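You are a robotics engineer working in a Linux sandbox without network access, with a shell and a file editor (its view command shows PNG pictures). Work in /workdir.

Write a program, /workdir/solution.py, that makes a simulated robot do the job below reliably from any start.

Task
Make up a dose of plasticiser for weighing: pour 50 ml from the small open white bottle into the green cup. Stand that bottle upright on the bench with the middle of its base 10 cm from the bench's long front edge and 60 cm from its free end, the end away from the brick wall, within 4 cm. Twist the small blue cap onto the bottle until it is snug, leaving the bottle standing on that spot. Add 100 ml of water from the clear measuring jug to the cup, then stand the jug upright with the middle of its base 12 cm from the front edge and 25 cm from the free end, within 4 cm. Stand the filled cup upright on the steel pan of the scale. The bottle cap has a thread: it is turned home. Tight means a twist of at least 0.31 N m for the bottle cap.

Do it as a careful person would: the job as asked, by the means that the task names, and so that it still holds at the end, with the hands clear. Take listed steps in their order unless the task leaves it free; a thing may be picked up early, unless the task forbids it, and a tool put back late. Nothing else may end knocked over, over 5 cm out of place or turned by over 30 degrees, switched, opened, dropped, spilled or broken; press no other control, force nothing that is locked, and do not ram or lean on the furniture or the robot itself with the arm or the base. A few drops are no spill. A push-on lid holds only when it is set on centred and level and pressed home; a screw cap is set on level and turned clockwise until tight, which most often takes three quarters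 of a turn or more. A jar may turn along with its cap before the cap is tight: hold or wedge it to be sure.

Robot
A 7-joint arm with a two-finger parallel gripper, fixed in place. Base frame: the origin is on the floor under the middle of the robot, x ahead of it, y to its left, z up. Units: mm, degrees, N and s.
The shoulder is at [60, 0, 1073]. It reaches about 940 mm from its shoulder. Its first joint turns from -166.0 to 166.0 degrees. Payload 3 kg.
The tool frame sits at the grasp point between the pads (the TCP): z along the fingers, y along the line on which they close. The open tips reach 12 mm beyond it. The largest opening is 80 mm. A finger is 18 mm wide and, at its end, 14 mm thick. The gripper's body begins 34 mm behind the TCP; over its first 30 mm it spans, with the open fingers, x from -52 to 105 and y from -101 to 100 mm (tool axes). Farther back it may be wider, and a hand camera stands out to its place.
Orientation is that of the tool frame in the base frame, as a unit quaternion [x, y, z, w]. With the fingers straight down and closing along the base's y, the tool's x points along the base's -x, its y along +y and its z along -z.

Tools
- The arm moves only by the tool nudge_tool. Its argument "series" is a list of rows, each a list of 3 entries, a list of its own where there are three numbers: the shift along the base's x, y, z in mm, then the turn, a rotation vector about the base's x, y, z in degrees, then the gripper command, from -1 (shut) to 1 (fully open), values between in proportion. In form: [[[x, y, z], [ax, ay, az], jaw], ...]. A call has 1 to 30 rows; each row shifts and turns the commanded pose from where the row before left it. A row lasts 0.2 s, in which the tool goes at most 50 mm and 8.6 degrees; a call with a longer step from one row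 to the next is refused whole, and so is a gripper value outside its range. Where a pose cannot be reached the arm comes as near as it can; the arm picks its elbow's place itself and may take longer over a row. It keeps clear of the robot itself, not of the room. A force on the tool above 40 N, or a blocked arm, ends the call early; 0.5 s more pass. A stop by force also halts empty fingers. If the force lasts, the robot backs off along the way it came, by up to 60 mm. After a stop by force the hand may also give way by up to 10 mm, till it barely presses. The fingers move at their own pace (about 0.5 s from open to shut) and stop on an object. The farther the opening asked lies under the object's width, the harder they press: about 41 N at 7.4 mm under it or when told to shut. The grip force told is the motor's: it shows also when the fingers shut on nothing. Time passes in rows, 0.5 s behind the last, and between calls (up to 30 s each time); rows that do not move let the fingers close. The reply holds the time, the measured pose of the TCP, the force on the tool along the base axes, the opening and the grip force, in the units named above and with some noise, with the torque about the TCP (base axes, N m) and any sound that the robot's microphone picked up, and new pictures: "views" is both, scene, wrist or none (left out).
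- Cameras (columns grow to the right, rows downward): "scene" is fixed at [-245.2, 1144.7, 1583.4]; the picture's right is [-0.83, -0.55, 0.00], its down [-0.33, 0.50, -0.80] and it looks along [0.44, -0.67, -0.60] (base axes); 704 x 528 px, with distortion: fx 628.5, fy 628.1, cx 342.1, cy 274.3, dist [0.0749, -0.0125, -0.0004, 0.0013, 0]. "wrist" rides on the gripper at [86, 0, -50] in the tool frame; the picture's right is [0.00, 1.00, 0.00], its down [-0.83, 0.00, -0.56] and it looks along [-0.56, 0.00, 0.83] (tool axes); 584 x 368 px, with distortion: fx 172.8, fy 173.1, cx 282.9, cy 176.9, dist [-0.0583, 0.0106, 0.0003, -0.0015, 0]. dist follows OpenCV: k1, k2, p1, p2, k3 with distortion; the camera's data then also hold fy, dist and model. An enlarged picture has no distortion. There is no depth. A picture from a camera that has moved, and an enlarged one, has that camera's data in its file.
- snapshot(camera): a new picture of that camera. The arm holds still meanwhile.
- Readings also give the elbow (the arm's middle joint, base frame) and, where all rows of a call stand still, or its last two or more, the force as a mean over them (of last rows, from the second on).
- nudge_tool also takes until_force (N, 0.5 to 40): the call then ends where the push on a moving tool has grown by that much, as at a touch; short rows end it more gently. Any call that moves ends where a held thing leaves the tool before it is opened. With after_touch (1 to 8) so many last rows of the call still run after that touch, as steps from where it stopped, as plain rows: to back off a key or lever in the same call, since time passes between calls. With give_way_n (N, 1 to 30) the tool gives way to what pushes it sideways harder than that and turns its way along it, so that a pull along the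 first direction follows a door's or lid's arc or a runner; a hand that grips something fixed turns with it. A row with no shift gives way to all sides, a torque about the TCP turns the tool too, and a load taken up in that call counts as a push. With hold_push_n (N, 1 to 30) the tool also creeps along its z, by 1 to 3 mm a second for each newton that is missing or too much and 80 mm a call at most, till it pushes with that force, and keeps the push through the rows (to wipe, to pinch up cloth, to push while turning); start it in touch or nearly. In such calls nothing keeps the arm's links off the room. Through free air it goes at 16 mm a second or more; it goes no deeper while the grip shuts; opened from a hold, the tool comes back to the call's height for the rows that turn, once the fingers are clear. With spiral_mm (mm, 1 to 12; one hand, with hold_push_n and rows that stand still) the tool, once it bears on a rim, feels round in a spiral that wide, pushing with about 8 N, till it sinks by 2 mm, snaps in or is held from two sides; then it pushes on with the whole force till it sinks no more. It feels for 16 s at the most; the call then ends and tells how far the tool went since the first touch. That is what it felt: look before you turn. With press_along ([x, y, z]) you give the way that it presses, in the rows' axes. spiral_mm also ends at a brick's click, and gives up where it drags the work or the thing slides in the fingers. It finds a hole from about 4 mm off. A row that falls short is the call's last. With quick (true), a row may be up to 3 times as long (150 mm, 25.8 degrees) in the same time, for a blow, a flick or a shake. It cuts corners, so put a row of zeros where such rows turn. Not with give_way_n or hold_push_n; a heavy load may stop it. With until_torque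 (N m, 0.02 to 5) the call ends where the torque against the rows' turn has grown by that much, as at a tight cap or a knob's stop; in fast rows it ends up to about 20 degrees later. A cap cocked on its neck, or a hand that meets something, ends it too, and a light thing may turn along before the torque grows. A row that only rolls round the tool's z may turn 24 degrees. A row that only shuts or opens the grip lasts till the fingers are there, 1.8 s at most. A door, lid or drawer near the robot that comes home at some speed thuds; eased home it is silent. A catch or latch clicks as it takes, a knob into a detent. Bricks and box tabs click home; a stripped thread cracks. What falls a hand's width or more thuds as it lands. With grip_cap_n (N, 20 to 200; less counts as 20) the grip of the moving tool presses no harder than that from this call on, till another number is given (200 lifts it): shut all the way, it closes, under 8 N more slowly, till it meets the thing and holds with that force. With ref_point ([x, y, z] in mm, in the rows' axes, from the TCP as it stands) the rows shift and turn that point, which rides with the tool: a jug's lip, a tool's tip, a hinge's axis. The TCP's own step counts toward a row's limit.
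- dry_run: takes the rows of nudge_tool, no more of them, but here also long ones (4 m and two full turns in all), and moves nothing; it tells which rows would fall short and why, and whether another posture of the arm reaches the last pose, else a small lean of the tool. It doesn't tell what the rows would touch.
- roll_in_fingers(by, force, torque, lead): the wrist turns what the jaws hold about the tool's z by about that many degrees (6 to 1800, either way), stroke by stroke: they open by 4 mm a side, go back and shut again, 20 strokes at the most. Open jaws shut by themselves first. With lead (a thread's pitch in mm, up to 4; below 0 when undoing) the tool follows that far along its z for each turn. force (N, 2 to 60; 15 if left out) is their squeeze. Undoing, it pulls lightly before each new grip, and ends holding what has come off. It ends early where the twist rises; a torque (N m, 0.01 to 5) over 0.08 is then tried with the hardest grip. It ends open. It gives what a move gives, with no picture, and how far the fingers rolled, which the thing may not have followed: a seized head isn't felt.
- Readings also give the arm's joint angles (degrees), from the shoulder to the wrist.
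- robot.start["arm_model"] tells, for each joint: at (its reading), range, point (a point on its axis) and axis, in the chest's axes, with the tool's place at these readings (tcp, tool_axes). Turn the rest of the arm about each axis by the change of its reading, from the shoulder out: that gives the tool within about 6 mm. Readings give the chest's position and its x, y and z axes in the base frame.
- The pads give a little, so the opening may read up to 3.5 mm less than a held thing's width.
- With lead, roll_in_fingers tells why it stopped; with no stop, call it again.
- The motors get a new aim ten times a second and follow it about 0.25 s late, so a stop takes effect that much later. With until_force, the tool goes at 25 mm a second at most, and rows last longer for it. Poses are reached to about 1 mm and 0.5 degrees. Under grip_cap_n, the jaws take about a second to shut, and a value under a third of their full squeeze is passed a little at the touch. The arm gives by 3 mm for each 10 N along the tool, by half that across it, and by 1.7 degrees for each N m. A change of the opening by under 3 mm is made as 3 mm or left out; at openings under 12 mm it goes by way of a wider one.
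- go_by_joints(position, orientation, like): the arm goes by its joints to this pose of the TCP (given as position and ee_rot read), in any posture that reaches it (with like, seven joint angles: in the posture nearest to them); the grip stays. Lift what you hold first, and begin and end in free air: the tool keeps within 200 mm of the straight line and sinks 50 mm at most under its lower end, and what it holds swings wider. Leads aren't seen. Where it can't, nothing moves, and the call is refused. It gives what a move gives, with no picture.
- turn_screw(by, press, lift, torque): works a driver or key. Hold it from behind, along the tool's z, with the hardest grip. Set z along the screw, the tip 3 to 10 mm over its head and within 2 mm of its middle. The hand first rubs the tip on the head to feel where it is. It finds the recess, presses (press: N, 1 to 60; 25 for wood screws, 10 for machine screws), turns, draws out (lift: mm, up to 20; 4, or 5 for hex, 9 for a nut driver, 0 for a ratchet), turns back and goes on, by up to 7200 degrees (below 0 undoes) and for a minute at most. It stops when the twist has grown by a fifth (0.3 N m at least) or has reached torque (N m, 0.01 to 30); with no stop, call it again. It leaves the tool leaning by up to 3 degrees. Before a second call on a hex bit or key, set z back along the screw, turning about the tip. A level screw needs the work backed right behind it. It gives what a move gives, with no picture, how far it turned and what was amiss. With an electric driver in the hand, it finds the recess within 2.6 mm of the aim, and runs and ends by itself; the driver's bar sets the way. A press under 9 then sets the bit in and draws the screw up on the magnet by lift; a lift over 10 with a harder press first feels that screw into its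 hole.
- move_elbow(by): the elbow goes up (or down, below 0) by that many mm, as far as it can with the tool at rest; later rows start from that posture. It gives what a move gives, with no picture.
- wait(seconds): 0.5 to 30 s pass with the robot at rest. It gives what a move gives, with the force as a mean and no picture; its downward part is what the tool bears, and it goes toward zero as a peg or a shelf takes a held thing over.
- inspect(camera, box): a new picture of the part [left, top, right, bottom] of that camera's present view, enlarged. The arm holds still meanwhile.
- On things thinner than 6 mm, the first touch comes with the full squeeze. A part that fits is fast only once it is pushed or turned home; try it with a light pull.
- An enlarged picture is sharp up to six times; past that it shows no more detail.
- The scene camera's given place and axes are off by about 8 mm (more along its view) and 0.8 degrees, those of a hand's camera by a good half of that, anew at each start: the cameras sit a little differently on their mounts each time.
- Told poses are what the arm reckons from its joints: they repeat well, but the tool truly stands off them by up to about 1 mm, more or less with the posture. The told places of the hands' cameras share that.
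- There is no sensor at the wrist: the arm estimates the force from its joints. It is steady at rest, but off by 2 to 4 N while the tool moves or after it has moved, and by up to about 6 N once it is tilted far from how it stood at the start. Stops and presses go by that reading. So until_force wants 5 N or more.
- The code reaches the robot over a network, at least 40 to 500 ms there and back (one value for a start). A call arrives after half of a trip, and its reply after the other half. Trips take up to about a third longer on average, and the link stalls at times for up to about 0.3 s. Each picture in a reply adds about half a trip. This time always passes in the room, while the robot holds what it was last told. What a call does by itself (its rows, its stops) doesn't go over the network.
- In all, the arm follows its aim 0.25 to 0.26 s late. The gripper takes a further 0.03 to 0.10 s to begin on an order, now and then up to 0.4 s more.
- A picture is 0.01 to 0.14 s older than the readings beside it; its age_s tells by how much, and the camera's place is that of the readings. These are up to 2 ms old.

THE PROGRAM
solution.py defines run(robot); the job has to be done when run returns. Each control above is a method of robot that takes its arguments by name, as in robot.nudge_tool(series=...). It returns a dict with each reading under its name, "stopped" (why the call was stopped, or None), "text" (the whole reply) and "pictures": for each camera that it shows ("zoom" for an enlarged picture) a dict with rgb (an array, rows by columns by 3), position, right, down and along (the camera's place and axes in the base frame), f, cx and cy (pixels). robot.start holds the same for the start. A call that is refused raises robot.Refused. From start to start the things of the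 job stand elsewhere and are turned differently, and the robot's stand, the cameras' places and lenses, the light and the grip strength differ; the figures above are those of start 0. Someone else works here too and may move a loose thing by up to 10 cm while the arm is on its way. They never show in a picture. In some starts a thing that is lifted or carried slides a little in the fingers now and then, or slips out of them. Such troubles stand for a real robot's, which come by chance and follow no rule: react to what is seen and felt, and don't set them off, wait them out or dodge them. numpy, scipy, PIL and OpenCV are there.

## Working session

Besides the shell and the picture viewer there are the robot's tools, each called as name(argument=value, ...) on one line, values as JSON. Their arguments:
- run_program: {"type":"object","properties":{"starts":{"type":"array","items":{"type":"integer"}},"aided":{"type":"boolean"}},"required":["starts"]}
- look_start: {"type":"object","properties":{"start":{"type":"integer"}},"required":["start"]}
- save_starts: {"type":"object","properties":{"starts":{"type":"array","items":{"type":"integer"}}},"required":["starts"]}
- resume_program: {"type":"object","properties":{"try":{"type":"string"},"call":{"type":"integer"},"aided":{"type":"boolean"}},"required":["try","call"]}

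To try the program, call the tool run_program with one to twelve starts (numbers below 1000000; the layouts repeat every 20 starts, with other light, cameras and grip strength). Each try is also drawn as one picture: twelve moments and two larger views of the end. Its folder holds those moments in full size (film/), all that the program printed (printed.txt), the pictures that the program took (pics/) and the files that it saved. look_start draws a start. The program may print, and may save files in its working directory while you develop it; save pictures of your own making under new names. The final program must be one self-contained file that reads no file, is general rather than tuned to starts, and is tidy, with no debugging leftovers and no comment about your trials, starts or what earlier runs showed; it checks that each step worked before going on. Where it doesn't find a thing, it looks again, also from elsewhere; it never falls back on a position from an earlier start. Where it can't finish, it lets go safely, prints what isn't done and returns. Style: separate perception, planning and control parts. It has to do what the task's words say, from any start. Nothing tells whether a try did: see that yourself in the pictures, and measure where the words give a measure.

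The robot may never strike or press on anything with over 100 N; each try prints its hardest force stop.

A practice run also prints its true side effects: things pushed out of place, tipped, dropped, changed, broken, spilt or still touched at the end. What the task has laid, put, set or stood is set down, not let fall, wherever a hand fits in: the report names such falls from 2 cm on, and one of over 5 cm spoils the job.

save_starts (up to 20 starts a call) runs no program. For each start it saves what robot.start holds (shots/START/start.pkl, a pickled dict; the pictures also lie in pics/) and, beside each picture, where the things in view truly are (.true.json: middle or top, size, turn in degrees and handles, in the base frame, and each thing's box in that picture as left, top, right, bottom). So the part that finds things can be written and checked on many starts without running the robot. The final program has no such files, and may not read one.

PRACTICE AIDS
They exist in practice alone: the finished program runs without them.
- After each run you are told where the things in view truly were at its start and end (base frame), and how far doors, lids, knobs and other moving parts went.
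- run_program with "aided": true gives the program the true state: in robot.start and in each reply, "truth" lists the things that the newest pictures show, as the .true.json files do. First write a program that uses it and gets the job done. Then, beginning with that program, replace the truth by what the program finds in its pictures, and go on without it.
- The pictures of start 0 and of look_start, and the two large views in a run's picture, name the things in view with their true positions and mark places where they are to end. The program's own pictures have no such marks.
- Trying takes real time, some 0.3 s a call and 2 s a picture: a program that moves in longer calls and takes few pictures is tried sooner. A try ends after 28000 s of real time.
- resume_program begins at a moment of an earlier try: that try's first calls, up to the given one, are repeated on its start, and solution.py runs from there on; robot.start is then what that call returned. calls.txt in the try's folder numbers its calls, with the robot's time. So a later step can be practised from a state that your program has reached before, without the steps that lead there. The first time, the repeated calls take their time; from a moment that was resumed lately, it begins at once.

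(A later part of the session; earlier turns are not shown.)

```bash
cd /workdir && cat src/26_close.py src/40_control.py src/45_observer.py
```

```text
# ---- close looks: what the hand holds, the bottle's mouth, the level in the cup

CUP_FLOOR = 4.5                     # the inner floor's height
CUP_INNER = (36.8, 0.153)           # the inner radius there, and its growth with height


def mouth_edges():
    ring = circle(1.0, 72)
    return [Edge("light", (MOUTH_RADIUS - 1.0) * ring + HEIGHT["bottle"] * UP, -ring, 0.5)]


def fit_mouth(view, foot):
    """The bottle's foot as its mouth shows it, and the support for that."""
    key, rating = np.r_[foot, 0.0, 0.0], 0.0
    for width, step, count in ((1.2, 0.8, 7), (0.6, 0.25, 3)):
        key, rating = best_of(lambda keys: support(view, mouth_edges(), stance(keys), width),
                              key, [step, step, 0, 0, 0], count, 2)
    return key[:3], rating


def fit_held(view, name, tool, held):
    """A held thing's pose in the tool, allowing for a slide or turn on the pads: (pose, support, gain in support)."""
    def slid(tried):
        frames = np.tile(np.eye(4), (len(tried), 1, 1))
        frames[:, :3, :3] = Rotation.from_rotvec(tried[:, 3:] * [0.0, 1.0, 0.0], degrees=True).as_matrix()
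        frames[:, :3, 3] = tried[:, :3]
        return frames @ held

    def rater(near, scale):
        contour = contour_of(name, eye_in(tool @ slid(near[None])[0], view))
        return lambda tried: support(view, [contour], tool @ slid(tried), scale, 0.3)

    still = np.zeros(4)
    found = [best_of(rater(still, 6.0), still, [2.5, 0.0, 2.5, 2.5], 5, 1)[0], still]
    for scale, steps in ((2.5, [1.0, 0.6, 1.0, 0.8]), (1.2, [0.35, 0.3, 0.35, 0.3])):
        found = [best_of(rater(each, scale), each, steps, 2, 1)[0] for each in found]
    ratings = [float(rater(each, 1.2)(each[None])[0]) for each in found + [still]]
    best = int(np.argmax(ratings[:2]))
    return slid(found[best][None])[0], ratings[best], ratings[best] - ratings[2]


def cup_volume(level):
    depth = max(level - CUP_FLOOR, 0.0)
    low, high = CUP_INNER[0], CUP_INNER[0] + CUP_INNER[1] * depth
    return np.pi * depth * (low * low + low * high + high * high) / 3000.0


def wall_chart(view, cup, channel):
    """The cup's far inner wall, unrolled: (heights, a column of the channel for each way round)."""
    heights = np.arange(CUP_FLOOR - 6.0, 70.0, 0.1)
    ways = heading(bearing(cup - view.eye) + np.arange(-50.0, 50.1, 2.0))
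    radii = CUP_INNER[0] + CUP_INNER[1] * (heights - CUP_FLOOR)
    return heights, view.sample(channel, cup + radii[:, None, None] * ways + heights[:, None, None] * UP)


def read_level(view, cup):
    """How high the liquid stands in the cup; its floor's height if none shows."""
    heights, chart = wall_chart(view, cup, "green")
    span = 12
    rise = np.nan_to_num(chart[2 * span:] - chart[:-2 * span])
    steepest = rise.argmax(0)
    sharp = rise.max(0) > 0.25
    if sharp.mean() < 0.4:
        return CUP_FLOOR
    return float(np.median(heights[steepest[sharp] + span]))


# ======================================================================================
# Control
# ======================================================================================

OPEN = 80.0
SHUT = 0.0


class Arm:
    """Moves the tool along paths and keeps track of the commanded pose."""

    def __init__(self, robot):
        self.robot = robot
        self.reading = robot.start
        self.aim = self.tool
        self.opening = robot.start["finger_gap"] if robot.start["gripper_force"] < 5.0 else SHUT

    @property
    def tool(self):
        return pose(self.reading["position"], Rotation.from_quat(self.reading["ee_rot"]).as_rotvec(degrees=True))

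    @property
    def joints(self):
        return np.radians(self.reading["joint angles"])

    @property
    def gap(self):
        return self.reading["finger_gap"]

    @property
    def push(self):
        """How hard the tool presses down."""
        return self.reading["force"][2]

    def call(self, control, **arguments):
        try:
            self.reading = getattr(self.robot, control)(**arguments)
        except self.robot.Refused as refusal:
            raise Trouble(f"a move was refused ({refusal})") from refusal

    def send(self, poses, **options):
        """One row for each pose. Gives why the call ended early, or None."""
        jaw = float(np.clip(self.opening / 40.0 - 1.0, -1.0, 1.0))
        before = np.concatenate([self.aim[None], poses[:-1]])
        shifts, turns = poses[:, :3, 3] - before[:, :3, 3], turn_between(before, poses)
        rows = [[shift.round(3).tolist(), turn.round(3).tolist(), jaw] for shift, turn in zip(shifts, turns)]
        self.call("nudge_tool", series=rows, **options)
        cut = self.reading["stopped"] or ("out of reach" if "out of reach" in self.reading["text"] else None)
        self.aim = self.tool if cut else poses[-1].copy()
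        return cut

    def glide(self, path, speed=150.0, turn_speed=30.0):
        """Follow a path with a soft start and stop."""
        path = np.concatenate([self.aim[None], np.reshape(path, (-1, 4, 4))])
        spans = np.maximum(np.linalg.norm(np.diff(path[:, :3, 3], axis=0), axis=1) / speed,
                           np.linalg.norm(turn_between(path[:-1], path[1:]), axis=1) / turn_speed)
        clock = np.concatenate([[0.0], np.cumsum(spans + 1e-6)])
        calls = int(np.ceil(clock[-1] / 5.4))
        count = int(np.ceil(clock[-1] / calls / 0.2)) + (2 if clock[-1] > 0.3 else 0)
        weights = np.minimum(1.0, np.minimum(np.arange(1, count + 1), np.arange(count, 0, -1)) / 3.0)
        for call in range(calls):
            times = (call + np.cumsum(weights) / weights.sum()) * clock[-1] / calls
            place = np.interp(times, clock, np.arange(len(path)))
            piece = np.minimum(place.astype(int), len(path) - 2)
            cut = self.send(blend(path[piece], path[piece + 1], place - piece))
            if cut:
                raise Trouble(f"a move was cut short ({cut})")

    def shift(self, offset, speed=100.0):
        self.glide(pose(offset) @ self.aim, speed)

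    def press(self, offset, force=6.0, step=2.0):
        """Creep along an offset until the tool meets something; tells whether it did."""
        count = int(np.clip(np.ceil(np.linalg.norm(offset) / step), 1, 30))
        path = blend(self.aim, pose(offset) @ self.aim, np.arange(1, count + 1) / count)
        return self.send(path, until_force=force) is not None

    def bear_down(self, force, slack=2.0):
        """Press down with this force, giving way to the side; tells whether the tool does."""
        for _ in range(10):
            if abs(force - self.push) < slack:
                return True
            aside = np.r_[self.reading["force"][:2], 0.0]
            step = 0.15 * aside * (np.linalg.norm(aside) > 2.5) - np.clip(0.37 * (force - self.push), -12.0, 7.0) * UP
            self.send(np.stack([pose(step) @ self.aim] * 5))
        return False

    def twist(self, angle, drop=0.0, step=8.0):
        """Turn the tool clockwise about the vertical while it sinks. Gives why that ended early, or None."""
        count = int(np.ceil(abs(angle) / step))
        centre = self.aim[:3, 3]
        return self.send(np.array([pose(centre - share * drop * UP, -share * angle * UP) @ pose(-centre) @ self.aim
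                                   for share in np.arange(1, count + 1) / count]))

    def grip(self, opening):
        self.opening = opening
        self.send(np.stack([self.aim] * 2))

    def swing(self, way):
        """Go by the joints through these postures, in hops short enough to stay on the planned way."""
        for end in way:
            start = self.joints
            hops = int(np.ceil(np.abs(end - start).max() / np.radians(70.0) + 1e-6))
            for hop in range(1, hops + 1):
                joints = start + (end - start) * hop / hops
                target = chain(joints)[0, 7]
                self.call("go_by_joints", position=target[:3, 3].tolist(), like=np.degrees(joints).tolist(),
                          orientation=Rotation.from_matrix(target[:3, :3]).as_quat().tolist())
                self.aim = self.tool
                if self.reading["stopped"]:
                    raise Trouble(f"a move was cut short ({self.reading['stopped']})")

    def rest(self, seconds):
        self.call("wait", seconds=float(seconds))


class Observer:
    """Takes the hand's camera to where it can see, and keeps the scene up to date."""

    LOOK_HEIGHT = 370.0
    ALONG_THE_BENCH = (250.0, 500.0, 750.0, 1000.0)

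    def __init__(self, arm, planner):
        self.arm, self.planner, self.scene = arm, planner, planner.scene
        self.mount = Mount()
        self.camera = self.view_of(arm.robot.start["pictures"]["wrist"])
        self.in_tool = np.linalg.inv(arm.tool) @ self.camera.told
        self.yaws = []

    def view_of(self, picture):
        return View(picture, self.mount, self.arm.tool, self.arm.gap)

    def wide(self):
        return self.view_of(self.arm.robot.snapshot(camera="wrist")["pictures"]["wrist"])

    def enlarged(self, low, high):
        size = np.array(self.camera.hidden.shape[::-1])
        half = np.clip((np.clip(high, 0, size) - np.clip(low, 0, size)) / 2.0, size / 12.0, size / 2.0)
        middle = np.clip((np.clip(high, 0, size) + np.clip(low, 0, size)) / 2.0, half, size - half)
        box = np.round(np.r_[middle - half, middle + half]).astype(int).tolist()
        return self.view_of(self.arm.robot.inspect(camera="wrist", box=box)["pictures"]["zoom"])

    def doubled(self):
        """The middle of the picture, twice as large."""
        size = np.array(self.camera.hidden.shape[::-1])
        return self.enlarged(size * 0.24, size * 0.74)

    def close_up(self, points):
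        self.camera.told = self.arm.tool @ self.in_tool
        pixels = self.camera.project(points)
        return self.enlarged(pixels.min(0) - 4.0, pixels.max(0) + 4.0)

    def close_up_of(self, name, foot, margin=16.0):
        extra = 40.0 * (name == "jug")
        return self.close_up(np.vstack([foot + circle(radius + margin + extra * (height > 0.0), 12) + height * UP
                                        for radius, height in OUTLINE[name]]))

    def go_to_view(self, camera, target):
        """Aim the camera at a target, turned otherwise than for the last looks; tells whether it could."""
        way = self.planner.way_to_view(self.arm.joints, camera, target, self.arm.gap, self.yaws[-3:])
        if way is not None:
            self.arm.swing(way)
            self.yaws.append(bearing((self.arm.tool @ self.in_tool)[:3, 1]))
        return way is not None

    def go_over(self, place, height=LOOK_HEIGHT):
        """Look down on a place, from nearer to the robot if it must be."""
        inward = heading(bearing(ARM_FOOT - place))
        return any(self.go_to_view(place + (height + rise) * UP + back * inward, place)
                   for rise, back in ((0.0, 0.0), (0.0, 90.0), (60.0, -60.0), (0.0, 180.0)))

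    # ---- the things of the job

    def face(self, name):
        """What a thing is told by, and how high over its foot that is: a capped bottle by its cap."""
        return ("cap", CAP_HOME * UP) if name == "bottle" and self.scene.capped else (name, 0.0 * UP)

    def confirm(self, name, foot, yaw=None, reach=8.0, held=None, strictness=1.0):
        """Take a close look where a thing should stand and note it if it does. Gives that picture, or None."""
        shape, rise = self.face(name)
        view = self.close_up_of(shape, foot + rise)
        if held is not None:
            view = view.without_thing(*held)
        foot, yaw, rating = fit_thing(view, shape, foot + rise, yaw, reach)
        if rating < strictness * LEAST_SUPPORT[shape] or (shape == "bottle" and not has_dark_mouth(view, foot)):
            return None
        self.scene.foot[name], self.scene.yaw[name] = foot - rise, yaw
        return view

    def spot(self, name, view=None, held=None):
        """Seek a thing from where the arm is; tells whether it was seen."""
        scene = self.scene
        if name in scene.foot and self.confirm(name, scene.foot[name], held=held):
            return True
        view = view or self.wide()
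        if held is not None:
            view = view.without_thing(*held)
        shape, rise = self.face(name)
        level = scene.foot[name][2] if name in scene.foot else BENCH_Z
        frame = pose(rise + (level - BENCH_Z) * UP) @ (scene.bench.frame if scene.bench else pose(BENCH_Z * UP))
        x, y, _ = eye_in(frame, view)
        ys = np.arange(10.0, 340.0, 2.0) if scene.bench and level < PAN_Z else np.arange(y - 350.0, y + 350.0, 2.0)
        found = likely_feet(view, shape, frame, np.arange(x - 350.0, x + 350.0, 2.0), ys)
        return any(self.confirm(name, foot - rise, reach=12.0, held=held)
                   for foot, _, rating in found if rating > 0.6 * LEAST_SUPPORT[shape])

    def locate(self, name):
        """Find a thing from above: where it was last seen, else anywhere along the bench."""
        scene = self.scene
        places = [scene.bench.point(u, 140.0) for u in self.ALONG_THE_BENCH]
        if name in scene.foot:
            places = [scene.foot[name]] + sorted(places, key=lambda place: np.linalg.norm(place - scene.foot[name]))
        for place in places:
            if self.go_over(place) and self.spot(name):
                if np.linalg.norm(scene.foot[name] - place) < 60.0 or not self.go_over(scene.foot[name]) or self.spot(name):
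                    return scene.foot[name]
        raise Trouble(f"the {name} is not to be seen")

    def check_others(self, name=None, held=None):
        """Follow up the other things in view that no longer stand where they stood."""
        view = self.wide() if held is None else self.wide().without_thing(*held)
        for other, foot in list(self.scene.foot.items()):
            shape, rise = self.face(other)
            shows = np.isfinite(view.sample("light", foot + rise + circle(40.0, 8) + HEIGHT[shape] * UP)).all()
            if other != name and shows:
                if fit_thing(view, shape, foot + rise, self.scene.yaw.get(other))[2] < 0.8 * LEAST_SUPPORT[shape]:
                    self.spot(other, view, held)

    # ---- the first look round

    def find_cup(self):
        """Bring the camera over the cup, led by the start pictures or else by a look round."""
        level, span = pose(BENCH_Z * UP), np.arange(-900.0, 1000.0, 6.0)
        found = [each for view in (View(self.arm.robot.start["pictures"]["scene"]), self.camera)
                 for each in likely_feet(view, "cup", level, span, span)]
        places = [foot for foot, _, rating in sorted(found, key=lambda each: -each[2])[:2] if rating > 0.4]
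        around = bearing(self.arm.tool[:3, 3] - ARM_FOOT) + np.array([0.0, 50.0, -50.0, 100.0, -100.0])
        places += list(ARM_FOOT * [1.0, 1.0, 0.0] + BENCH_Z * UP + 430.0 * heading(around))
        for place in places:
            if self.go_over(place, 420.0) and self.spot("cup"):
                if np.linalg.norm(self.scene.foot["cup"] - place) < 100.0 or self.go_over(self.scene.foot["cup"], 420.0):
                    return
        raise Trouble("the cup is not to be seen")

    def find_bench(self):
        """Find the front edge from over the cup and follow it to the free end. Gives the pictures taken."""
        cup, views = self.scene.foot["cup"], []
        for _ in range(3):
            views += [self.doubled(), self.wide()]
            bench, rating = find_front(views[-1], cup)
            if rating > 0.4:
                break
            self.go_over(cup, 450.0)
        else:
            raise Trouble("the bench's front edge is not to be seen")
        self.scene.bench = Bench(bench.point(-900.0, 0.0), bench.yaw)
        for along in (-260.0, -400.0, -150.0, -520.0):
            if self.go_over(bench.point(along, 140.0), 390.0):
                views += [self.doubled(), self.wide()]
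                corner, rating = find_corner(views[-1:], bench)
                if rating > 0.53:
                    self.scene.bench = corner
                    return views
        raise Trouble("the bench's free end is not to be seen")

    def find_pan(self):
        bench = self.scene.bench
        for u, v, height in ((340.0, 260.0, 430.0), (450.0, 290.0, 440.0), (260.0, 230.0, 470.0)):
            if self.go_to_view(bench.point(u, v, height), bench.point(u, 520.0, PAN_Z - BENCH_Z)):
                pan, rating = find_pan([self.wide()], bench)
                if rating > 0.6:
                    self.scene.pan = pan
                    return
        raise Trouble("the scale's pan is not to be seen")

    def survey(self):
        """Find the bench, the pan and all things of the job, and learn how the camera sits."""
        scene = self.scene
        self.find_cup()
        views = self.find_bench()
        self.mount.learn(views[::2], scene.bench)
        self.spot("jug", views[-1])
        self.find_pan()
        for u, height in ((760.0, 390.0), (580.0, 310.0)):
            if self.go_over(scene.bench.point(u, 130.0), height):
                views += [self.doubled(), self.wide()]
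                self.mount.learn(views[-2:-1], scene.bench)
                for name in ("bottle", "cap"):
                    if name not in scene.foot:
                        self.spot(name, views[-1])
        scene.bench = refit_bench(views[1::2], scene.bench)
        self.spot("cup", views[-1])
        for name in ("jug", "cap", "bottle"):
            if name not in scene.foot:
                self.locate(name)
```

```bash
cd /workdir && cat src/50_hands.py
```

```text
class Lost(Trouble):
    """The thing is no longer held as it was taken."""


class Handler:
    """Takes things up and puts them down, checking by eye and by touch."""

    SLIDE = {"bottle": (3.0, 2.0), "jug": (4.0, 2.5), "cap": (2.5, 4.0)}     # the least shift and turn that count

    def __init__(self, arm, observer, planner):
        self.arm, self.observer, self.planner, self.scene = arm, observer, planner, planner.scene
        self.grip = None        # how the hand holds something, if it does
        self.key = None         # that thing's stance
        self.origin = None      # where it stood
        self.looks = None       # its pose in the tool as the camera last saw it
        self.slid = np.zeros(2)     # how far it has shifted and turned in the fingers

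    @property
    def held(self):
        """The held thing's name and its present pose."""
        return self.grip.name, self.arm.tool @ self.grip.held

    def go_to_hover(self, plans):
        """Open the fingers and go to the start of the best of these plans. Gives that plan, or None."""
        plans = [plan for plan in plans if plan.hover is not None]
        choice = plans and self.planner.best_way(self.arm.joints, np.array([plan.hover for plan in plans]),
                                                 np.array([plan.merit for plan in plans]), self.arm.gap)
        if not choice:
            return None
        self.arm.grip(plans[choice[0]].grip.opening)
        self.arm.swing(choice[1])
        return plans[choice[0]]

    def pick(self, name, planning):
        """Find a thing, take it up in the best way that planning offers and give that plan."""
        for _ in range(4):
            self.observer.locate(name)
            self.observer.check_others(name)
            plan = self.go_to_hover(planning())
            if plan is not None and self.take(plan.grip, plan.yaw):
                return plan
        raise Trouble(f"the {name} could not be taken up")

    def take(self, grip, yaw):
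        """From the hover go in, grip and lift a little; back out if the thing has moved or isn't held."""
        arm, scene, name = self.arm, self.scene, grip.name
        planned, passed = scene.foot[name], []
        for offset in grip.way_in:
            passed.append(grip.tool_at(upright_key(scene.foot[name], yaw), offset))
            arm.glide(passed[-1], 120.0)
            seen = self.observer.confirm(name, scene.foot[name], yaw, strictness=0.75)
            turned = name == "jug" and abs(wrap(scene.yaw[name] - yaw)) > 8.0
            if not seen or turned or np.linalg.norm(scene.foot[name] - planned) > 9.0:
                break
        else:
            key = upright_key(scene.foot[name], yaw)
            arm.glide(grip.tool_at(key, grip.way_in[-1]))
            if not arm.press(grip.tool_at(key)[:3, 3] - arm.aim[:3, 3], 9.0, 4.0):
                if self.close_on(grip, self.centred(grip, key) if name == "cap" else key):
                    return True
            arm.grip(grip.opening)
        arm.glide(np.array(passed[::-1]), 120.0)
        return False

    def centred(self, grip, key):
        """Pinch a thing where it lies and come back a quarter turn on, so that it is on the tool's axis."""
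        turned = key + [0.0, 0.0, 0.0, 90.0, 0.0]
        self.arm.grip(SHUT)
        self.arm.grip(grip.opening)
        self.arm.glide(np.array([grip.tool_at(each, 25.0 * UP) for each in (key, turned)]), 80.0, 40.0)
        self.arm.glide(grip.tool_at(turned), 30.0)
        return turned

    def close_on(self, grip, key):
        """Shut the fingers and try the hold with a small lift."""
        self.arm.grip(SHUT)
        if not grip.gap[0] <= self.arm.gap <= grip.gap[1]:
            return False
        self.grip, self.key, self.origin, self.looks, self.slid = copy.copy(grip), key, key[:3], None, np.zeros(2)
        del self.scene.foot[grip.name]
        self.watch_hold()
        self.lift(12.0, 30.0)
        return True

    def lift(self, height, speed=50.0):
        self.carry([np.r_[self.key[:2], max(self.key[2], self.origin[2] + height), self.key[3:]]], speed)

    def carry(self, keys, speed=120.0, turn_speed=28.0):
        """Take the held thing through key stances."""
        keys = np.array([self.key] + list(keys))
        try:
            self.arm.glide(key_path(keys[None], self.grip.held, 20.0, 4.0)[0], speed, turn_speed)
            self.key = keys[-1]
        except Trouble:
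            self.key = key_of(self.held[1], self.key[3])
            raise
        finally:
            self.check_hold()

    def check_hold(self):
        if self.arm.gap < self.grip.gap[0] or "left the tool" in (self.arm.reading["stopped"] or ""):
            name, self.grip = self.grip.name, None
            self.scene.foot[name] = np.r_[self.key[:2], BENCH_Z]
            raise Lost(f"the {name} slipped out of the fingers")

    def watch_hold(self):
        """Look how the thing sits in the fingers and allow for any slide. Tells whether it has slid.

        A shift across the pads can't be, and a small one along the line of sight can't be told.
        """
        name, frame = self.held
        if name not in self.SLIDE:
            return False
        view = self.observer.close_up_of(name, frame[:3, 3], 10.0) if name == "cap" else self.observer.wide()
        before = self.grip.held if self.looks is None else self.looks
        looks, rating, gain = fit_held(view, name, self.arm.tool, before)
        if self.looks is None:
            self.looks = looks
            return False
        sight = self.observer.in_tool[:3, 3] / np.linalg.norm(self.observer.in_tool[:3, 3])
        slide = looks @ np.linalg.inv(before)
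        slide[:3, 3] -= np.clip(slide[:3, 3] @ sight, -2.5, 2.5) * sight + [0.0, slide[1, 3], 0.0]
        moved = np.array([np.linalg.norm(slide[:3, 3]), np.linalg.norm(turn_between(before, looks))])
        if rating < 0.3 or gain < 0.08 or (moved < self.SLIDE[name]).all():
            return False
        self.grip.held, self.looks, self.slid = slide @ self.grip.held, slide @ before, self.slid + moved
        return True

    def put_down(self, goal):
        """Carry the held thing to a goal, set it down and draw the hand back."""
        name = self.grip.name
        height = {"cup": CUP_CARRY_HEIGHT, "cap": CAP_CARRY_HEIGHT}.get(name, CARRY_HEIGHT)
        if abs(self.key[4]) < 5.0:
            self.lift(height - (self.origin[2] - BENCH_Z))
        merits, paths = placings(self.planner, self.grip, self.arm.joints[None], self.key[None], goal, height)
        if merits[0] < 0.0:
            raise Trouble(f"there is no free way for the {name}")
        self.carry(paths[0, 1:4])
        self.watch_hold()
        self.carry(paths[0, 4:], 80.0)
        self.set_down(goal[2])

    def set_down(self, level):
        """Lower the held thing until it stands, let go and draw the hand back."""
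        arm, grip = self.arm, self.grip
        self.watch_hold()
        self.carry([np.r_[self.key[:2], level + 25.0, self.key[3], 0.0]], 50.0)
        for _ in range(3):
            touched = arm.press(-45.0 * UP, 8.0, 1.5)
            self.check_hold()
            if touched and self.held[1][2, 3] < level + 4.0:
                break
        if not touched:
            raise Trouble(f"the {grip.name} found nothing to stand on")
        self.scene.foot[grip.name], self.scene.yaw[grip.name] = np.r_[self.held[1][:2, 3], level], self.key[3]
        self.grip = None
        arm.grip(grip.opening)
        turned = stance(upright_key(np.zeros(3), self.key[3]))
        arm.glide(np.array([pose(carried(turned, offset)) @ arm.aim for offset in grip.way_in[::-1]]), 100.0)

    def let_go(self):
        """After a mishap: stand whatever is still in the fingers on the bench and take the hand clear."""
        arm = self.arm
        try:
            if self.grip is not None:
                self.observer.check_others(held=self.held)
                self.put_down(free_spot(self.planner, self.grip.name, np.r_[self.origin[:2], BENCH_Z], 60.0)[0])
                return
        except Trouble:
            if self.grip is not None:
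                self.carry([np.r_[self.key[:4], 0.0]])
                self.scene.foot[self.grip.name], self.grip = np.r_[self.key[:2], BENCH_Z], None
        arm.aim = arm.tool
        if arm.opening == SHUT and arm.gap > 0.6 and arm.reading["gripper_force"] > 5.0:
            for _ in range(5):
                if arm.press(-75.0 * UP, 8.0, 2.5):
                    break
        if arm.opening == SHUT:
            arm.grip(OPEN if arm.gap > 8.0 or arm.tool[2, 2] > -0.7 else 30.0)
        self.draw_back()

    def draw_back(self):
        """Leave along the fingers and rise, unless there is more room straight up."""
        arm = self.arm
        back, rise = -70.0 * arm.tool[:3, 2], max(BENCH_Z + 260.0 - arm.tool[2, 3], 10.0) * UP
        ways = np.array([[pose(offset) @ arm.aim for offset in np.r_[np.linspace(0.0 * first, first, 4), np.linspace(first, last, 6)]]
                         for first, last in ((back, back * [1.0, 1.0, 0.0] + np.maximum(rise, back * UP)), (0.3 * rise, rise))])
        near = tuple(name for name, foot in self.scene.foot.items() if np.linalg.norm((foot - arm.tool[:3, 3])[:2]) < 70.0)
        safety = self.planner.follow(np.array([arm.joints] * 2), ways, arm.gap, touching=near + ("bench",))[0]
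        arm.glide(ways[int(safety[0] < min(safety[1], 0.2))], 80.0)


class Doser:
    """Pours a dose into the cup in dips, each a little steeper than the last, and reads the level between them."""

    FIRST_TILT = {"bottle": 60.0, "jug": 42.0}      # up to which even a well filled vessel keeps everything
    SHARE = 0.85                                    # of what is missing that one dip is to pour
    CLOSE_ENOUGH = 2.5
    DRAIN_TIME = 7.0

    def __init__(self, handler, name, amount):
        self.handler, self.name, self.amount = handler, name, amount
        self.arm, self.observer, self.scene = handler.arm, handler.observer, handler.scene
        self.tilt = self.FIRST_TILT[name]           # the steepest at which the vessel has run dry
        self.before = None                          # what the cup held at first
        self.poured = 0.0

    @property
    def done(self):
        return self.poured > self.amount - self.CLOSE_ENOUGH

    def pour(self, goal):
        """With the vessel in the hand, pour until the dose is in the cup."""
        handler = self.handler
        pouring, course = Pouring(handler.planner, handler.grip, goal), None
        handler.lift(CARRY_HEIGHT)
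        for _ in range(40):
            if course is None:
                course = self.go_to_gauge(pouring)
            if handler.watch_hold():
                leans = key_of(handler.held[1], handler.key[3])[4] - handler.key[4]
                self.tilt += min(leans, 0.0) - 1.5 * (self.poured > 0.0)
                handler.carry([pouring.gauge_key(*course)], 50.0, 10.0)
            if not self.gauge():
                course = None
            elif self.done:
                return
            elif self.tilt > pouring.high - 1.0:
                raise Trouble(f"the {self.name} has run empty after {self.poured:.0f} ml")
            else:
                self.dip(pouring, *course)
        raise Trouble(f"only {self.poured:.0f} ml have come out of the {self.name}")

    def go_to_gauge(self, pouring):
        """Choose the heading to pour in and go where the camera looks into the cup: (yaw, side)."""
        merit, _, yaw, side = pouring.headings(self.arm.joints[None], self.handler.key[None])
        if merit < 0.0:
            raise Trouble(f"there is no room to pour from the {self.name}")
        self.handler.carry(pouring.to_gauge(self.handler.key, yaw, side)[1:])
        return yaw, side

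    def gauge(self):
        """Read how much has been poured. If the cup has been moved, find it again instead and say no."""
        handler, cup = self.handler, self.scene.foot["cup"]
        view = self.observer.confirm("cup", cup, reach=12.0, held=handler.held)
        if view is None:
            if not self.observer.spot("cup", held=handler.held):
                aside = handler.key + np.r_[90.0 * heading(bearing(handler.key[:3] - cup)) + 40.0 * UP, 0.0, 0.0]
                if handler.grip.rate(handler.planner, self.arm.joints, [[handler.key, aside]])[0][0] > 0.0:
                    handler.carry([aside])
                if not self.observer.spot("cup", held=handler.held):
                    raise Trouble("the cup is no longer in view")
            return False
        volume = cup_volume(read_level(view, self.scene.foot["cup"]))
        self.before = volume if self.before is None else self.before
        self.poured = volume - self.before
        return True

    def dip(self, pouring, yaw, side):
        """Tilt the vessel over the cup, let it run dry at that tilt and come back."""
        handler = self.handler
        tilt = next_tilt(self.name, self.tilt, self.SHARE * (self.amount - self.poured))
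        way = pouring.dip(yaw, side, max(self.tilt - 5.0, pouring.low))
        handler.carry(way[1:])
        handler.carry(pouring.tilting(yaw, handler.key[4], tilt - 0.8), turn_speed=4.0)
        lag = handler.key[4] - key_of(handler.held[1], yaw)[4]
        handler.carry([pour_key(self.name, pouring.cup, yaw, tilt + lag)], turn_speed=2.0)
        self.arm.rest(self.DRAIN_TIME)
        self.tilt = max(self.tilt, key_of(handler.held[1], yaw)[4])
        handler.carry(pouring.tilting(yaw, handler.key[4], way[-1][4]) + way[::-1])


class Capper:
    """Sets the cap on the bottle, runs it down its thread and tightens it."""

    RUNNING_PUSH = 12.0
    FIRM_PUSH = 37.5        # the bench's friction under this push is what holds the bottle against the twist
    TWIST_ERROR = 0.05      # how far the arm's reading of the twist may be off
    PECKS = np.vstack([np.zeros((1, 3)), circle(1.2, 6), circle(2.2, 12)])

    def __init__(self, handler):
        self.handler = handler
        self.arm, self.observer, self.planner, self.scene = handler.arm, handler.observer, handler.planner, handler.scene
        self.grip = cap_grip()
        self.sank = []          # for each turn on the thread, whether the cap went down
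        self.twist = 0.0
        self.begun = False

    @property
    def roll(self):
        return np.degrees(self.arm.joints[6])

    def set_on(self):
        """Fetch the cap and seat it level on the neck."""
        handler = self.handler
        handler.pick("cap", lambda: cap_plans(self.planner))
        handler.lift(CAP_CARRY_HEIGHT, 80.0)
        over = upright_key(self.scene.foot["bottle"], handler.key[3], CAP_CARRY_HEIGHT)
        if handler.grip.rate(self.planner, self.arm.joints, [[handler.key, over]])[0][0] < 0.0:
            raise Trouble("there is no free way for the cap")
        handler.carry([over])
        self.seat(self.sight_mouth())
        self.scene.capped = True
        handler.grip = None

    def sight_mouth(self):
        """The middle of the mouth, seen from two sides so that the camera's own errors cancel."""
        handler, feet = self.handler, []
        for turn in (self.roll - STROKE[0] - 180.0, 180.0):
            handler.carry([handler.key + [0.0, 0.0, 0.0, turn, 0.0]], turn_speed=40.0)
            foot = self.scene.foot["bottle"]
            view = self.observer.close_up(foot + circle(MOUTH_RADIUS + 12.0, 12) + HEIGHT["bottle"] * UP)
            foot, rating = fit_mouth(view, foot)
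            if rating < 0.4:
                raise Trouble("the bottle's mouth is not where it stood")
            feet.append(foot)
        self.scene.foot["bottle"] = np.mean(feet, 0)
        return self.scene.foot["bottle"] + HEIGHT["bottle"] * UP

    def seat(self, mouth):
        """Lower the cap over the neck; where it meets the rim, lift it and try again close by."""
        handler, yaw = self.handler, self.handler.key[3]
        handler.watch_hold()
        for offset in self.PECKS:
            handler.carry([upright_key(mouth + offset, yaw, 4.0)], 40.0)
            handler.carry([upright_key(mouth + offset, yaw, -4.5)], 10.0)
            if self.arm.tool[2, 3] - self.arm.aim[2, 3] < 1.4:
                self.arm.bear_down(self.RUNNING_PUSH)
                if mouth[2] - 18.0 < handler.held[1][2, 3] < mouth[2] - 6.0:
                    return
                self.arm.bear_down(0.0)
            handler.carry([upright_key(mouth + offset, yaw, 4.0)], 30.0)
        handler.lift(CAP_CARRY_HEIGHT)
        raise Trouble("the cap does not go over the neck")

    def come_back(self):
        """Return to a cap that already sits on the bottle."""
        foot = self.observer.locate("bottle") + CAP_HOME * UP
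        if self.handler.go_to_hover(plans_over_cap(self.planner, foot)) is None:
            raise Trouble("there is no free way to the cap")

    def release(self):
        """Take the push off, so that no finger drags the cap along, and open."""
        self.arm.shift(self.arm.tool[:3, 3] - self.arm.aim[:3, 3] + 2.5 * UP, 30.0)
        self.arm.grip(self.grip.opening)

    def regrip(self):
        """Let go, turn back to the start of a stroke and grip the cap anew, level and with the whole pads."""
        arm = self.arm
        self.release()
        foot, yaw = self.scene.foot["bottle"] + CAP_HOME * UP, bearing(arm.aim[:3, 0])
        keys = [upright_key(foot, yaw + turn) for turn in (0.0, 0.0, self.roll - STROKE[0])]
        arm.glide(key_path([keys], self.grip.held)[0], 60.0, 40.0)
        if arm.press(-4.0 * UP, 9.0):
            raise Trouble("the fingers met the bottle")
        arm.grip(SHUT)
        if not self.grip.gap[0] <= arm.gap <= self.grip.gap[1]:
            raise Trouble("the fingers missed the cap")

    def turn(self, angle, push, drop=0.0, step=8.0):
        """Turn the cap on under a push. Gives how far it sank, or None if that was cut short."""
        arm = self.arm
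        if self.roll + angle > STROKE[1] + 10.0 or arm.tool[2, 3] < BENCH_Z + CAP_HOME + 3.0:
            self.regrip()
        if abs(arm.push - push) > 2.5 and not arm.bear_down(push, 0.7 if push > 30.0 else 2.0):
            return None
        before = arm.tool[2, 3]
        if arm.twist(angle, drop, step):
            return None
        self.scene.foot["bottle"] = np.r_[arm.tool[:2, 3], BENCH_Z]
        return before - arm.tool[2, 3]

    def run_down(self):
        """Turn the cap under a light push until it has gone down its thread and sinks no more."""
        drop = THREAD_LEAD * 70.0 / 360.0
        for _ in range(14):
            sunk = self.turn(70.0, self.RUNNING_PUSH, drop)
            if sunk is not None:
                self.sank.append(sunk > 0.45 * drop)
            if sum(self.sank) >= 2 and not any(self.sank[-2:]):
                return
        raise Trouble("the cap does not run down its thread")

    def mean_twist(self, push, count):
        """The twist that the arm reads as it turns the cap on in small steps under this push."""
        twists = []
        for _ in range(2 * count):
            if self.turn(4.0, push, step=2.0) is not None:
                twists.append(self.arm.reading["wrist_torque"][2])
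            if len(twists) == count:
                return np.mean(twists[3:])
        raise Trouble("the push on the cap does not stay steady")

    def tighten(self):
        """Press the bottle onto the bench and turn until it has been dragged round for a while."""
        self.regrip()
        idle = self.mean_twist(0.0, 14)
        for _ in range(3):
            self.twist = max(self.twist, self.mean_twist(self.FIRM_PUSH, 18) - idle)
            if self.twist > TIGHT:
                return
        if self.twist < TIGHT - self.TWIST_ERROR:
            raise Trouble(f"the cap's twist came to only {self.twist:.2f} N m")

    def close(self):
        """Do what is left to do of the capping, and take the hand clear."""
        if self.scene.capped:
            self.come_back()
        else:
            self.set_on()
        try:
            self.regrip()
            self.run_down()
            self.tighten()
        finally:
            self.release()
            self.arm.shift(90.0 * UP)
```

```bash
cd /workdir && cat src/60_job.py dev/build.py dev/tail_log.py dev/tail_cal.py dev/rd.py dev/showlog.py
```

```text
# ======================================================================================
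# The job
# ======================================================================================

class Job:
    """The steps of the task. Each can be begun again after a mishap and goes on from where it was."""

    TRIES = 5
    LEAST_ROOM = 14.0

    def __init__(self, robot):
        self.arm, self.scene = Arm(robot), Scene()
        self.planner = Planner(self.scene)
        self.observer = Observer(self.arm, self.planner)
        self.handler = Handler(self.arm, self.observer, self.planner)
        self.capper = Capper(self.handler)
        self.dosers = {"bottle": Doser(self.handler, "bottle", PLASTICISER_DOSE), "jug": Doser(self.handler, "jug", WATER_DOSE)}

    def steps(self):
        return [("find the bench and the things", self.observer.survey),
                ("pour the plasticiser", lambda: self.dose("bottle")),
                ("stand the bottle on its spot", lambda: self.stand("bottle")),
                ("cap the bottle", self.cap),
                ("add the water", lambda: self.dose("jug")),
                ("stand the jug on its spot", lambda: self.stand("jug")),
                ("stand the cup on the scale", self.weigh),
                ("check that all is in place", self.check)]

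    def attempt(self, step):
        """Do a step, and after a mishap free the hand and begin it again. Gives what the step reports."""
        for left in range(self.TRIES - 1, -1, -1):
            try:
                return step()
            except Trouble as trouble:
                print(f"Mishap: {trouble}.")
                self.free_hand()
                if not left:
                    raise

    def free_hand(self):
        try:
            self.handler.let_go()
        except Trouble as trouble:
            print(f"Mishap while letting go: {trouble}.")

    def goal_of(self, name):
        """Where a vessel is to stand; the cup is moved away first if it is in the way."""
        spot = self.scene.bench.point(*SPOTS[name])
        if free_spot(self.planner, name, spot)[1] < self.LEAST_ROOM and self.scene.foot["cup"][2] < PAN_Z:
            if self.handler.grip is not None:
                self.handler.let_go()
            plan = self.handler.pick("cup", lambda: cup_plans(self.planner, [clear_place(self.planner)]))
            self.handler.put_down(plan.goal)
        goal, room = free_spot(self.planner, name, spot)
        if room < 5.0:
            raise Trouble(f"the {name}'s spot is not free")
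        return goal

    def take_vessel(self, name):
        """Have a vessel in the hand; gives where it is to stand."""
        goal = self.goal_of(name)
        if self.handler.grip is None:
            self.handler.pick(name, lambda: vessel_plans(self.planner, name, goal))
        return goal

    def dose(self, name):
        doser = self.dosers[name]
        try:
            doser.pour(self.take_vessel(name))
        except Trouble:
            doser.tilt -= 2.0 * (doser.poured > 0.0)
            raise
        return f"{doser.poured:.0f} ml"

    def miss(self, name):
        """Look how far a vessel stands from its spot."""
        return np.linalg.norm(self.observer.locate(name) - self.scene.bench.point(*SPOTS[name]))

    def stand(self, name):
        for _ in range(3):
            if self.handler.grip is None and (miss := self.miss(name)) < SPOT_TOLERANCE - 10.0:
                return f"{miss:.0f} mm off"
            self.handler.put_down(self.take_vessel(name))
        raise Trouble(f"the {name} does not stay on its spot")

    def cap(self):
        if self.capper.begun:
            self.stand("bottle")
        self.capper.begun = True
        self.capper.close()
        return f"{self.capper.twist:.2f} N m, " + self.stand("bottle")

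    def weigh(self):
        scene = self.scene
        goals = [scene.pan - nearer * heading(scene.bench.yaw + 90.0) for nearer in (0.0, 20.0, 40.0, 55.0)]
        for _ in range(3):
            if scene.foot["cup"][2] == PAN_Z:
                offset = np.abs(scene.bench.local(self.observer.locate("cup")) - scene.bench.local(scene.pan))[:2]
                if (offset + OUTLINE["cup"][0, 0] < np.array(PAN_SIZE) / 2.0).all():
                    return f"{np.linalg.norm(offset):.0f} mm from the pan's middle"
            self.handler.put_down(self.handler.pick("cup", lambda: cup_plans(self.planner, goals)).goal)
        raise Trouble("the cup does not stay on the pan")

    def check(self):
        return ", ".join(f"{name} {self.stand(name)}" for name in SPOTS)


def run(robot):
    job = Job(robot)
    steps = job.steps()
    for index, (title, step) in enumerate(steps):
        try:
            report = job.attempt(step)
        except Trouble:
            print("Not done: " + "; ".join(title for title, _ in steps[index:]) + ".")
            return
        print(f"Done: {title}" + (f" ({report})." if report else "."))
import glob,sys
src=''.join(open(f).read() for f in sorted(glob.glob('/workdir/src/*.py')))
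for tail in sys.argv[1:]: src+='\n\n'+open(f'/workdir/dev/{tail}.py').read()
open('/workdir/solution.py','w').write(src); compile(src,'solution.py','exec'); print(len(src.split('\n')),'lines')
import pickle, traceback
np.set_printoptions(precision=2,suppress=True,linewidth=200)
class Log:
    def __init__(s,robot):
        s._r=robot; s.start=robot.start; s.Refused=robot.Refused; s.log=[('start',{},s._strip(robot.start))]; s.notes=[]
    def _strip(s,r):
        d={k:v for k,v in r.items() if k!='pictures'}
        d['cams']={c:{k:v for k,v in p.items() if k!='rgb'} for c,p in r.get('pictures',{}).items()}
        return d
    def __getattr__(s,n):
        f=getattr(s._r,n)
        def g(**k):
            r=f(**k); s.log.append((n,k,s._strip(r)))
            if r.get('heard'): note('HEARD',r['heard'])
            if r.get('stopped') and 'until_force' not in k: note('STOP',r['stopped'][:90],r.get('force'))
            return r
        return g
_S={}
def note(*a): _S['f'].write(f"{len(_S['r'].log)-1} "+' '.join(str(x) for x in a)+'\n'); _S['f'].flush()
def _wrap(owner,name,after):
    f=owner[name] if isinstance(owner,dict) else getattr(owner,name)
    def g(*a,**k):
        r=f(*a,**k); after(r,*a,**k); return r
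    if isinstance(owner,dict): owner[name]=g
    else: setattr(owner,name,g)
_G=globals()
_wrap(_G,'fit_held',lambda r,v,n,t,h: note('held',n,(r[0]@np.linalg.inv(h))[:3,3].round(1),turn_between(h,r[0]).round(1)[1],round(r[1],2),round(r[2],2)))
_wrap(_G,'fit_thing',lambda r,v,n,f,yaw=None,reach=6.: note(' fit',n,(r[0]-f)[:2].round(1),round(r[1],1),round(r[2],2)) if v.lens[0,0]>180 and _S['j'].scene.pan is not None else None)
_wrap(_G,'fit_mouth',lambda r,v,f: note('mouth',r[0][:2],(r[0]-f)[:2],round(r[1],2)))
_wrap(_G,'read_level',lambda r,v,c: note('level',round(r,2),round(cup_volume(r),1)))
_wrap(Handler,'watch_hold',lambda r,h: note('SLID') if r else None)
_wrap(Handler,'go_to_hover',lambda r,h,p: note('plan',r and (r.grip.name,round(r.merit,2),np.linalg.inv(r.grip.held)[:3,3].round(),r.yaw)))
_wrap(Handler,'close_on',lambda r,h,g,k: (note('close',g.name,r,h.arm.gap,h.arm.reading['gripper_force']),_S.setdefault('held',[]).append((len(_S['r'].log),g.name,g.held))))
_wrap(Doser,'dip',lambda r,d,*a: note('dip',d.name,round(d.tilt,2)))
_wrap(Capper,'turn',lambda r,c,*x,**k: note('twist',x[0],r and round(r,2),c.arm.reading['position'],c.arm.reading['force'],c.arm.reading['wrist_torque'][2],c.arm.reading['joint angles'][6],c.arm.gap))
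_wrap(Capper,'seat',lambda r,c,m: note('seated',c.arm.tool[2,3],c.handler.key[:2]-m[:2]))
_wrap(Job,'attempt',lambda r,j,s: note('STEP',r,'t',j.arm.reading['t']))
_wrap(Job,'__init__',lambda r,j,robot: _S.update(j=j))
_run=run
def run(robot):
    robot=Log(robot); _S.update(r=robot,f=open('notes.txt','w'))
    try: _G.get('dev_run',_run)(robot)
    except Exception: print(traceback.format_exc()[-900:])
    finally:
        pickle.dump(robot.log,open('log.pkl','wb')); j=_S['j']; np.save('mount.npy',j.observer.mount.error)
        pickle.dump(dict(held=_S.get('held'),foot=j.scene.foot,yaw=j.scene.yaw,pan=j.scene.pan,bench=j.scene.bench and (j.scene.bench.frame,j.scene.bench.yaw)),open('state.pkl','wb'))
def dev_run(robot):
    job=Job(robot); job.observer.survey()
    h,arm,ob,sc=job.handler,job.arm,job.observer,job.scene; b=sc.bench
    u,v,_=b.local(sc.pan)
    goal=sc.pan-55*heading(b.yaw+90)
    h.put_down(h.pick("cup", lambda: cup_plans(job.planner,[goal])).goal)
    def display():
        ob.close_up(np.array([b.point(u+du,v+135,z) for du in (-110,110) for z in (270,420)])); note('DISPLAY')
    ob.go_to_view(b.point(u,330,400),b.point(u,700,300)); display()
    t=[x for x in ob.arm.robot.snapshot(camera='scene')['truth'] if 'tare' in x['name']]
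    tare=np.array(t[0]['centre']) if t else b.point(u+60,v-164,64)
    print(tare,b.local(tare)-[u,v,0])
    T=np.array([aimed_pose(tare+110*UP,-UP,heading(y)) for y in range(0,360,20)])
    i,J=postures(T); c=job.planner.best_way(arm.joints,J,np.minimum(1,np.minimum(job.planner.clearance(J,0)/25,joint_margin(J)/20)),0)
    arm.swing(c[1]); arm.grip(0); arm.shift(-80*UP); print(arm.press(-35*UP,8.0,1.5),arm.tool[:3,3]); arm.shift(100*UP)
    ob.go_to_view(b.point(u,330,400),b.point(u,700,300)); display()
    ob.locate('cup')
    spot=job.take_vessel('jug')
    d=job.dosers['jug']; pouring=Pouring(job.planner,h.grip,spot); h.lift(CARRY_HEIGHT+150)
    course=d.go_to_gauge(pouring); g=pouring.gauge_key(*course)
    best=None
    for turn in np.arange(-180,180,15):
        key=np.array([0,0,0,g[3]+turn,0.]); cam=(h.grip.tool_at(key)@WRIST_CAMERA)
        off=wrap(bearing(cam[:3,2])-b.yaw-90)
        if abs(off)<40:
            key[:3]=b.point(u,v-200,520)-cam[:3,3]
            s=h.grip.rate(job.planner,arm.joints,[[g,key]])[0][0]
            if best is None or min(s,0.5)-abs(off)/200>best[0]: best=(min(s,0.5)-abs(off)/200,key)
    print('look',best)
    def level():
        view=ob.confirm('cup',sc.foot['cup'],reach=12.0,held=h.held)
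        return read_level(view,sc.foot['cup'])
    lv=level(); out=[]
    tilt=48.0
    for k in range(75):
        tilt+=1.0 if lv<5 else 0.3
        globals()['next_tilt']=lambda *a: tilt
        d.dip(pouring,*course); lv=level()
        if lv>5:
            h.carry([best[1]]); display(); h.carry([g])
            out.append((round(d.tilt,2),round(lv,2)))
        if lv>39: break
    print(out)
from data import *
def load(d,err=None):
    """log-indexed views: {log index: View}, log"""
    L=pickle.load(open(d+'/log.pkl','rb')); files=sorted(glob.glob(d+'/pics/*.png'))
    m=Mount()
    if err is not None: m.error=np.array(err,float); m.correction=pose(m.error[:3],m.error[3:])
    out={}; k=0; last=None
    class Lazy:
        def __init__(s,f,p,r): s.f,s.p,s.r=f,p,r
        def get(s):
            p=dict(s.p); p['rgb']=np.array(Image.open(s.f).convert('RGB'))
            v=View(p,m,tool_of(s.r),s.r['finger_gap']); v.rgb=p['rgb']; v.file=s.f; v.tool=tool_of(s.r); v.reading=s.r; return v
    for i,(n,kw,r) in enumerate(L):
        if 'position' in r: last=r
        for c in sorted(r['cams']):
            f=files[k]; k+=1
            if c!='scene': out[i]=Lazy(f,r['cams'][c],last)
    return out,L,m
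def draw(v,pts,img=None,col=(255,0,0),scale=2):
    if img is None: img=cv2.resize(v.rgb,None,fx=scale,fy=scale,interpolation=cv2.INTER_CUBIC)
    px=(v.project(np.asarray(pts))+0.5)*scale-0.5
    for x,y in px.reshape(-1,2): cv2.circle(img,(int(round(x)),int(round(y))),1,col,-1)
    return img
def save(img,f): Image.fromarray(img).save(f)
import pickle,sys,numpy as np
L=pickle.load(open(sys.argv[1]+'/log.pkl','rb')); a=int(sys.argv[2]) if len(sys.argv)>2 else 0; b=int(sys.argv[3]) if len(sys.argv)>3 else len(L)
for i,(n,k,r) in enumerate(L):
    if a<=i<b:
        s=k.get('series'); kk={x:y for x,y in k.items() if x not in('series','position','orientation','like')}
        print(i,n,(len(s),np.sum([x[0] for x in s],0).round(1).tolist(),np.sum([x[1] for x in s],0).round(0).tolist()) if s else '',kk,r.get('t'),r.get('position'),r.get('force'),r.get('wrist_torque'),r.get('finger_gap'),(r.get('stopped') or '')[:40])
```

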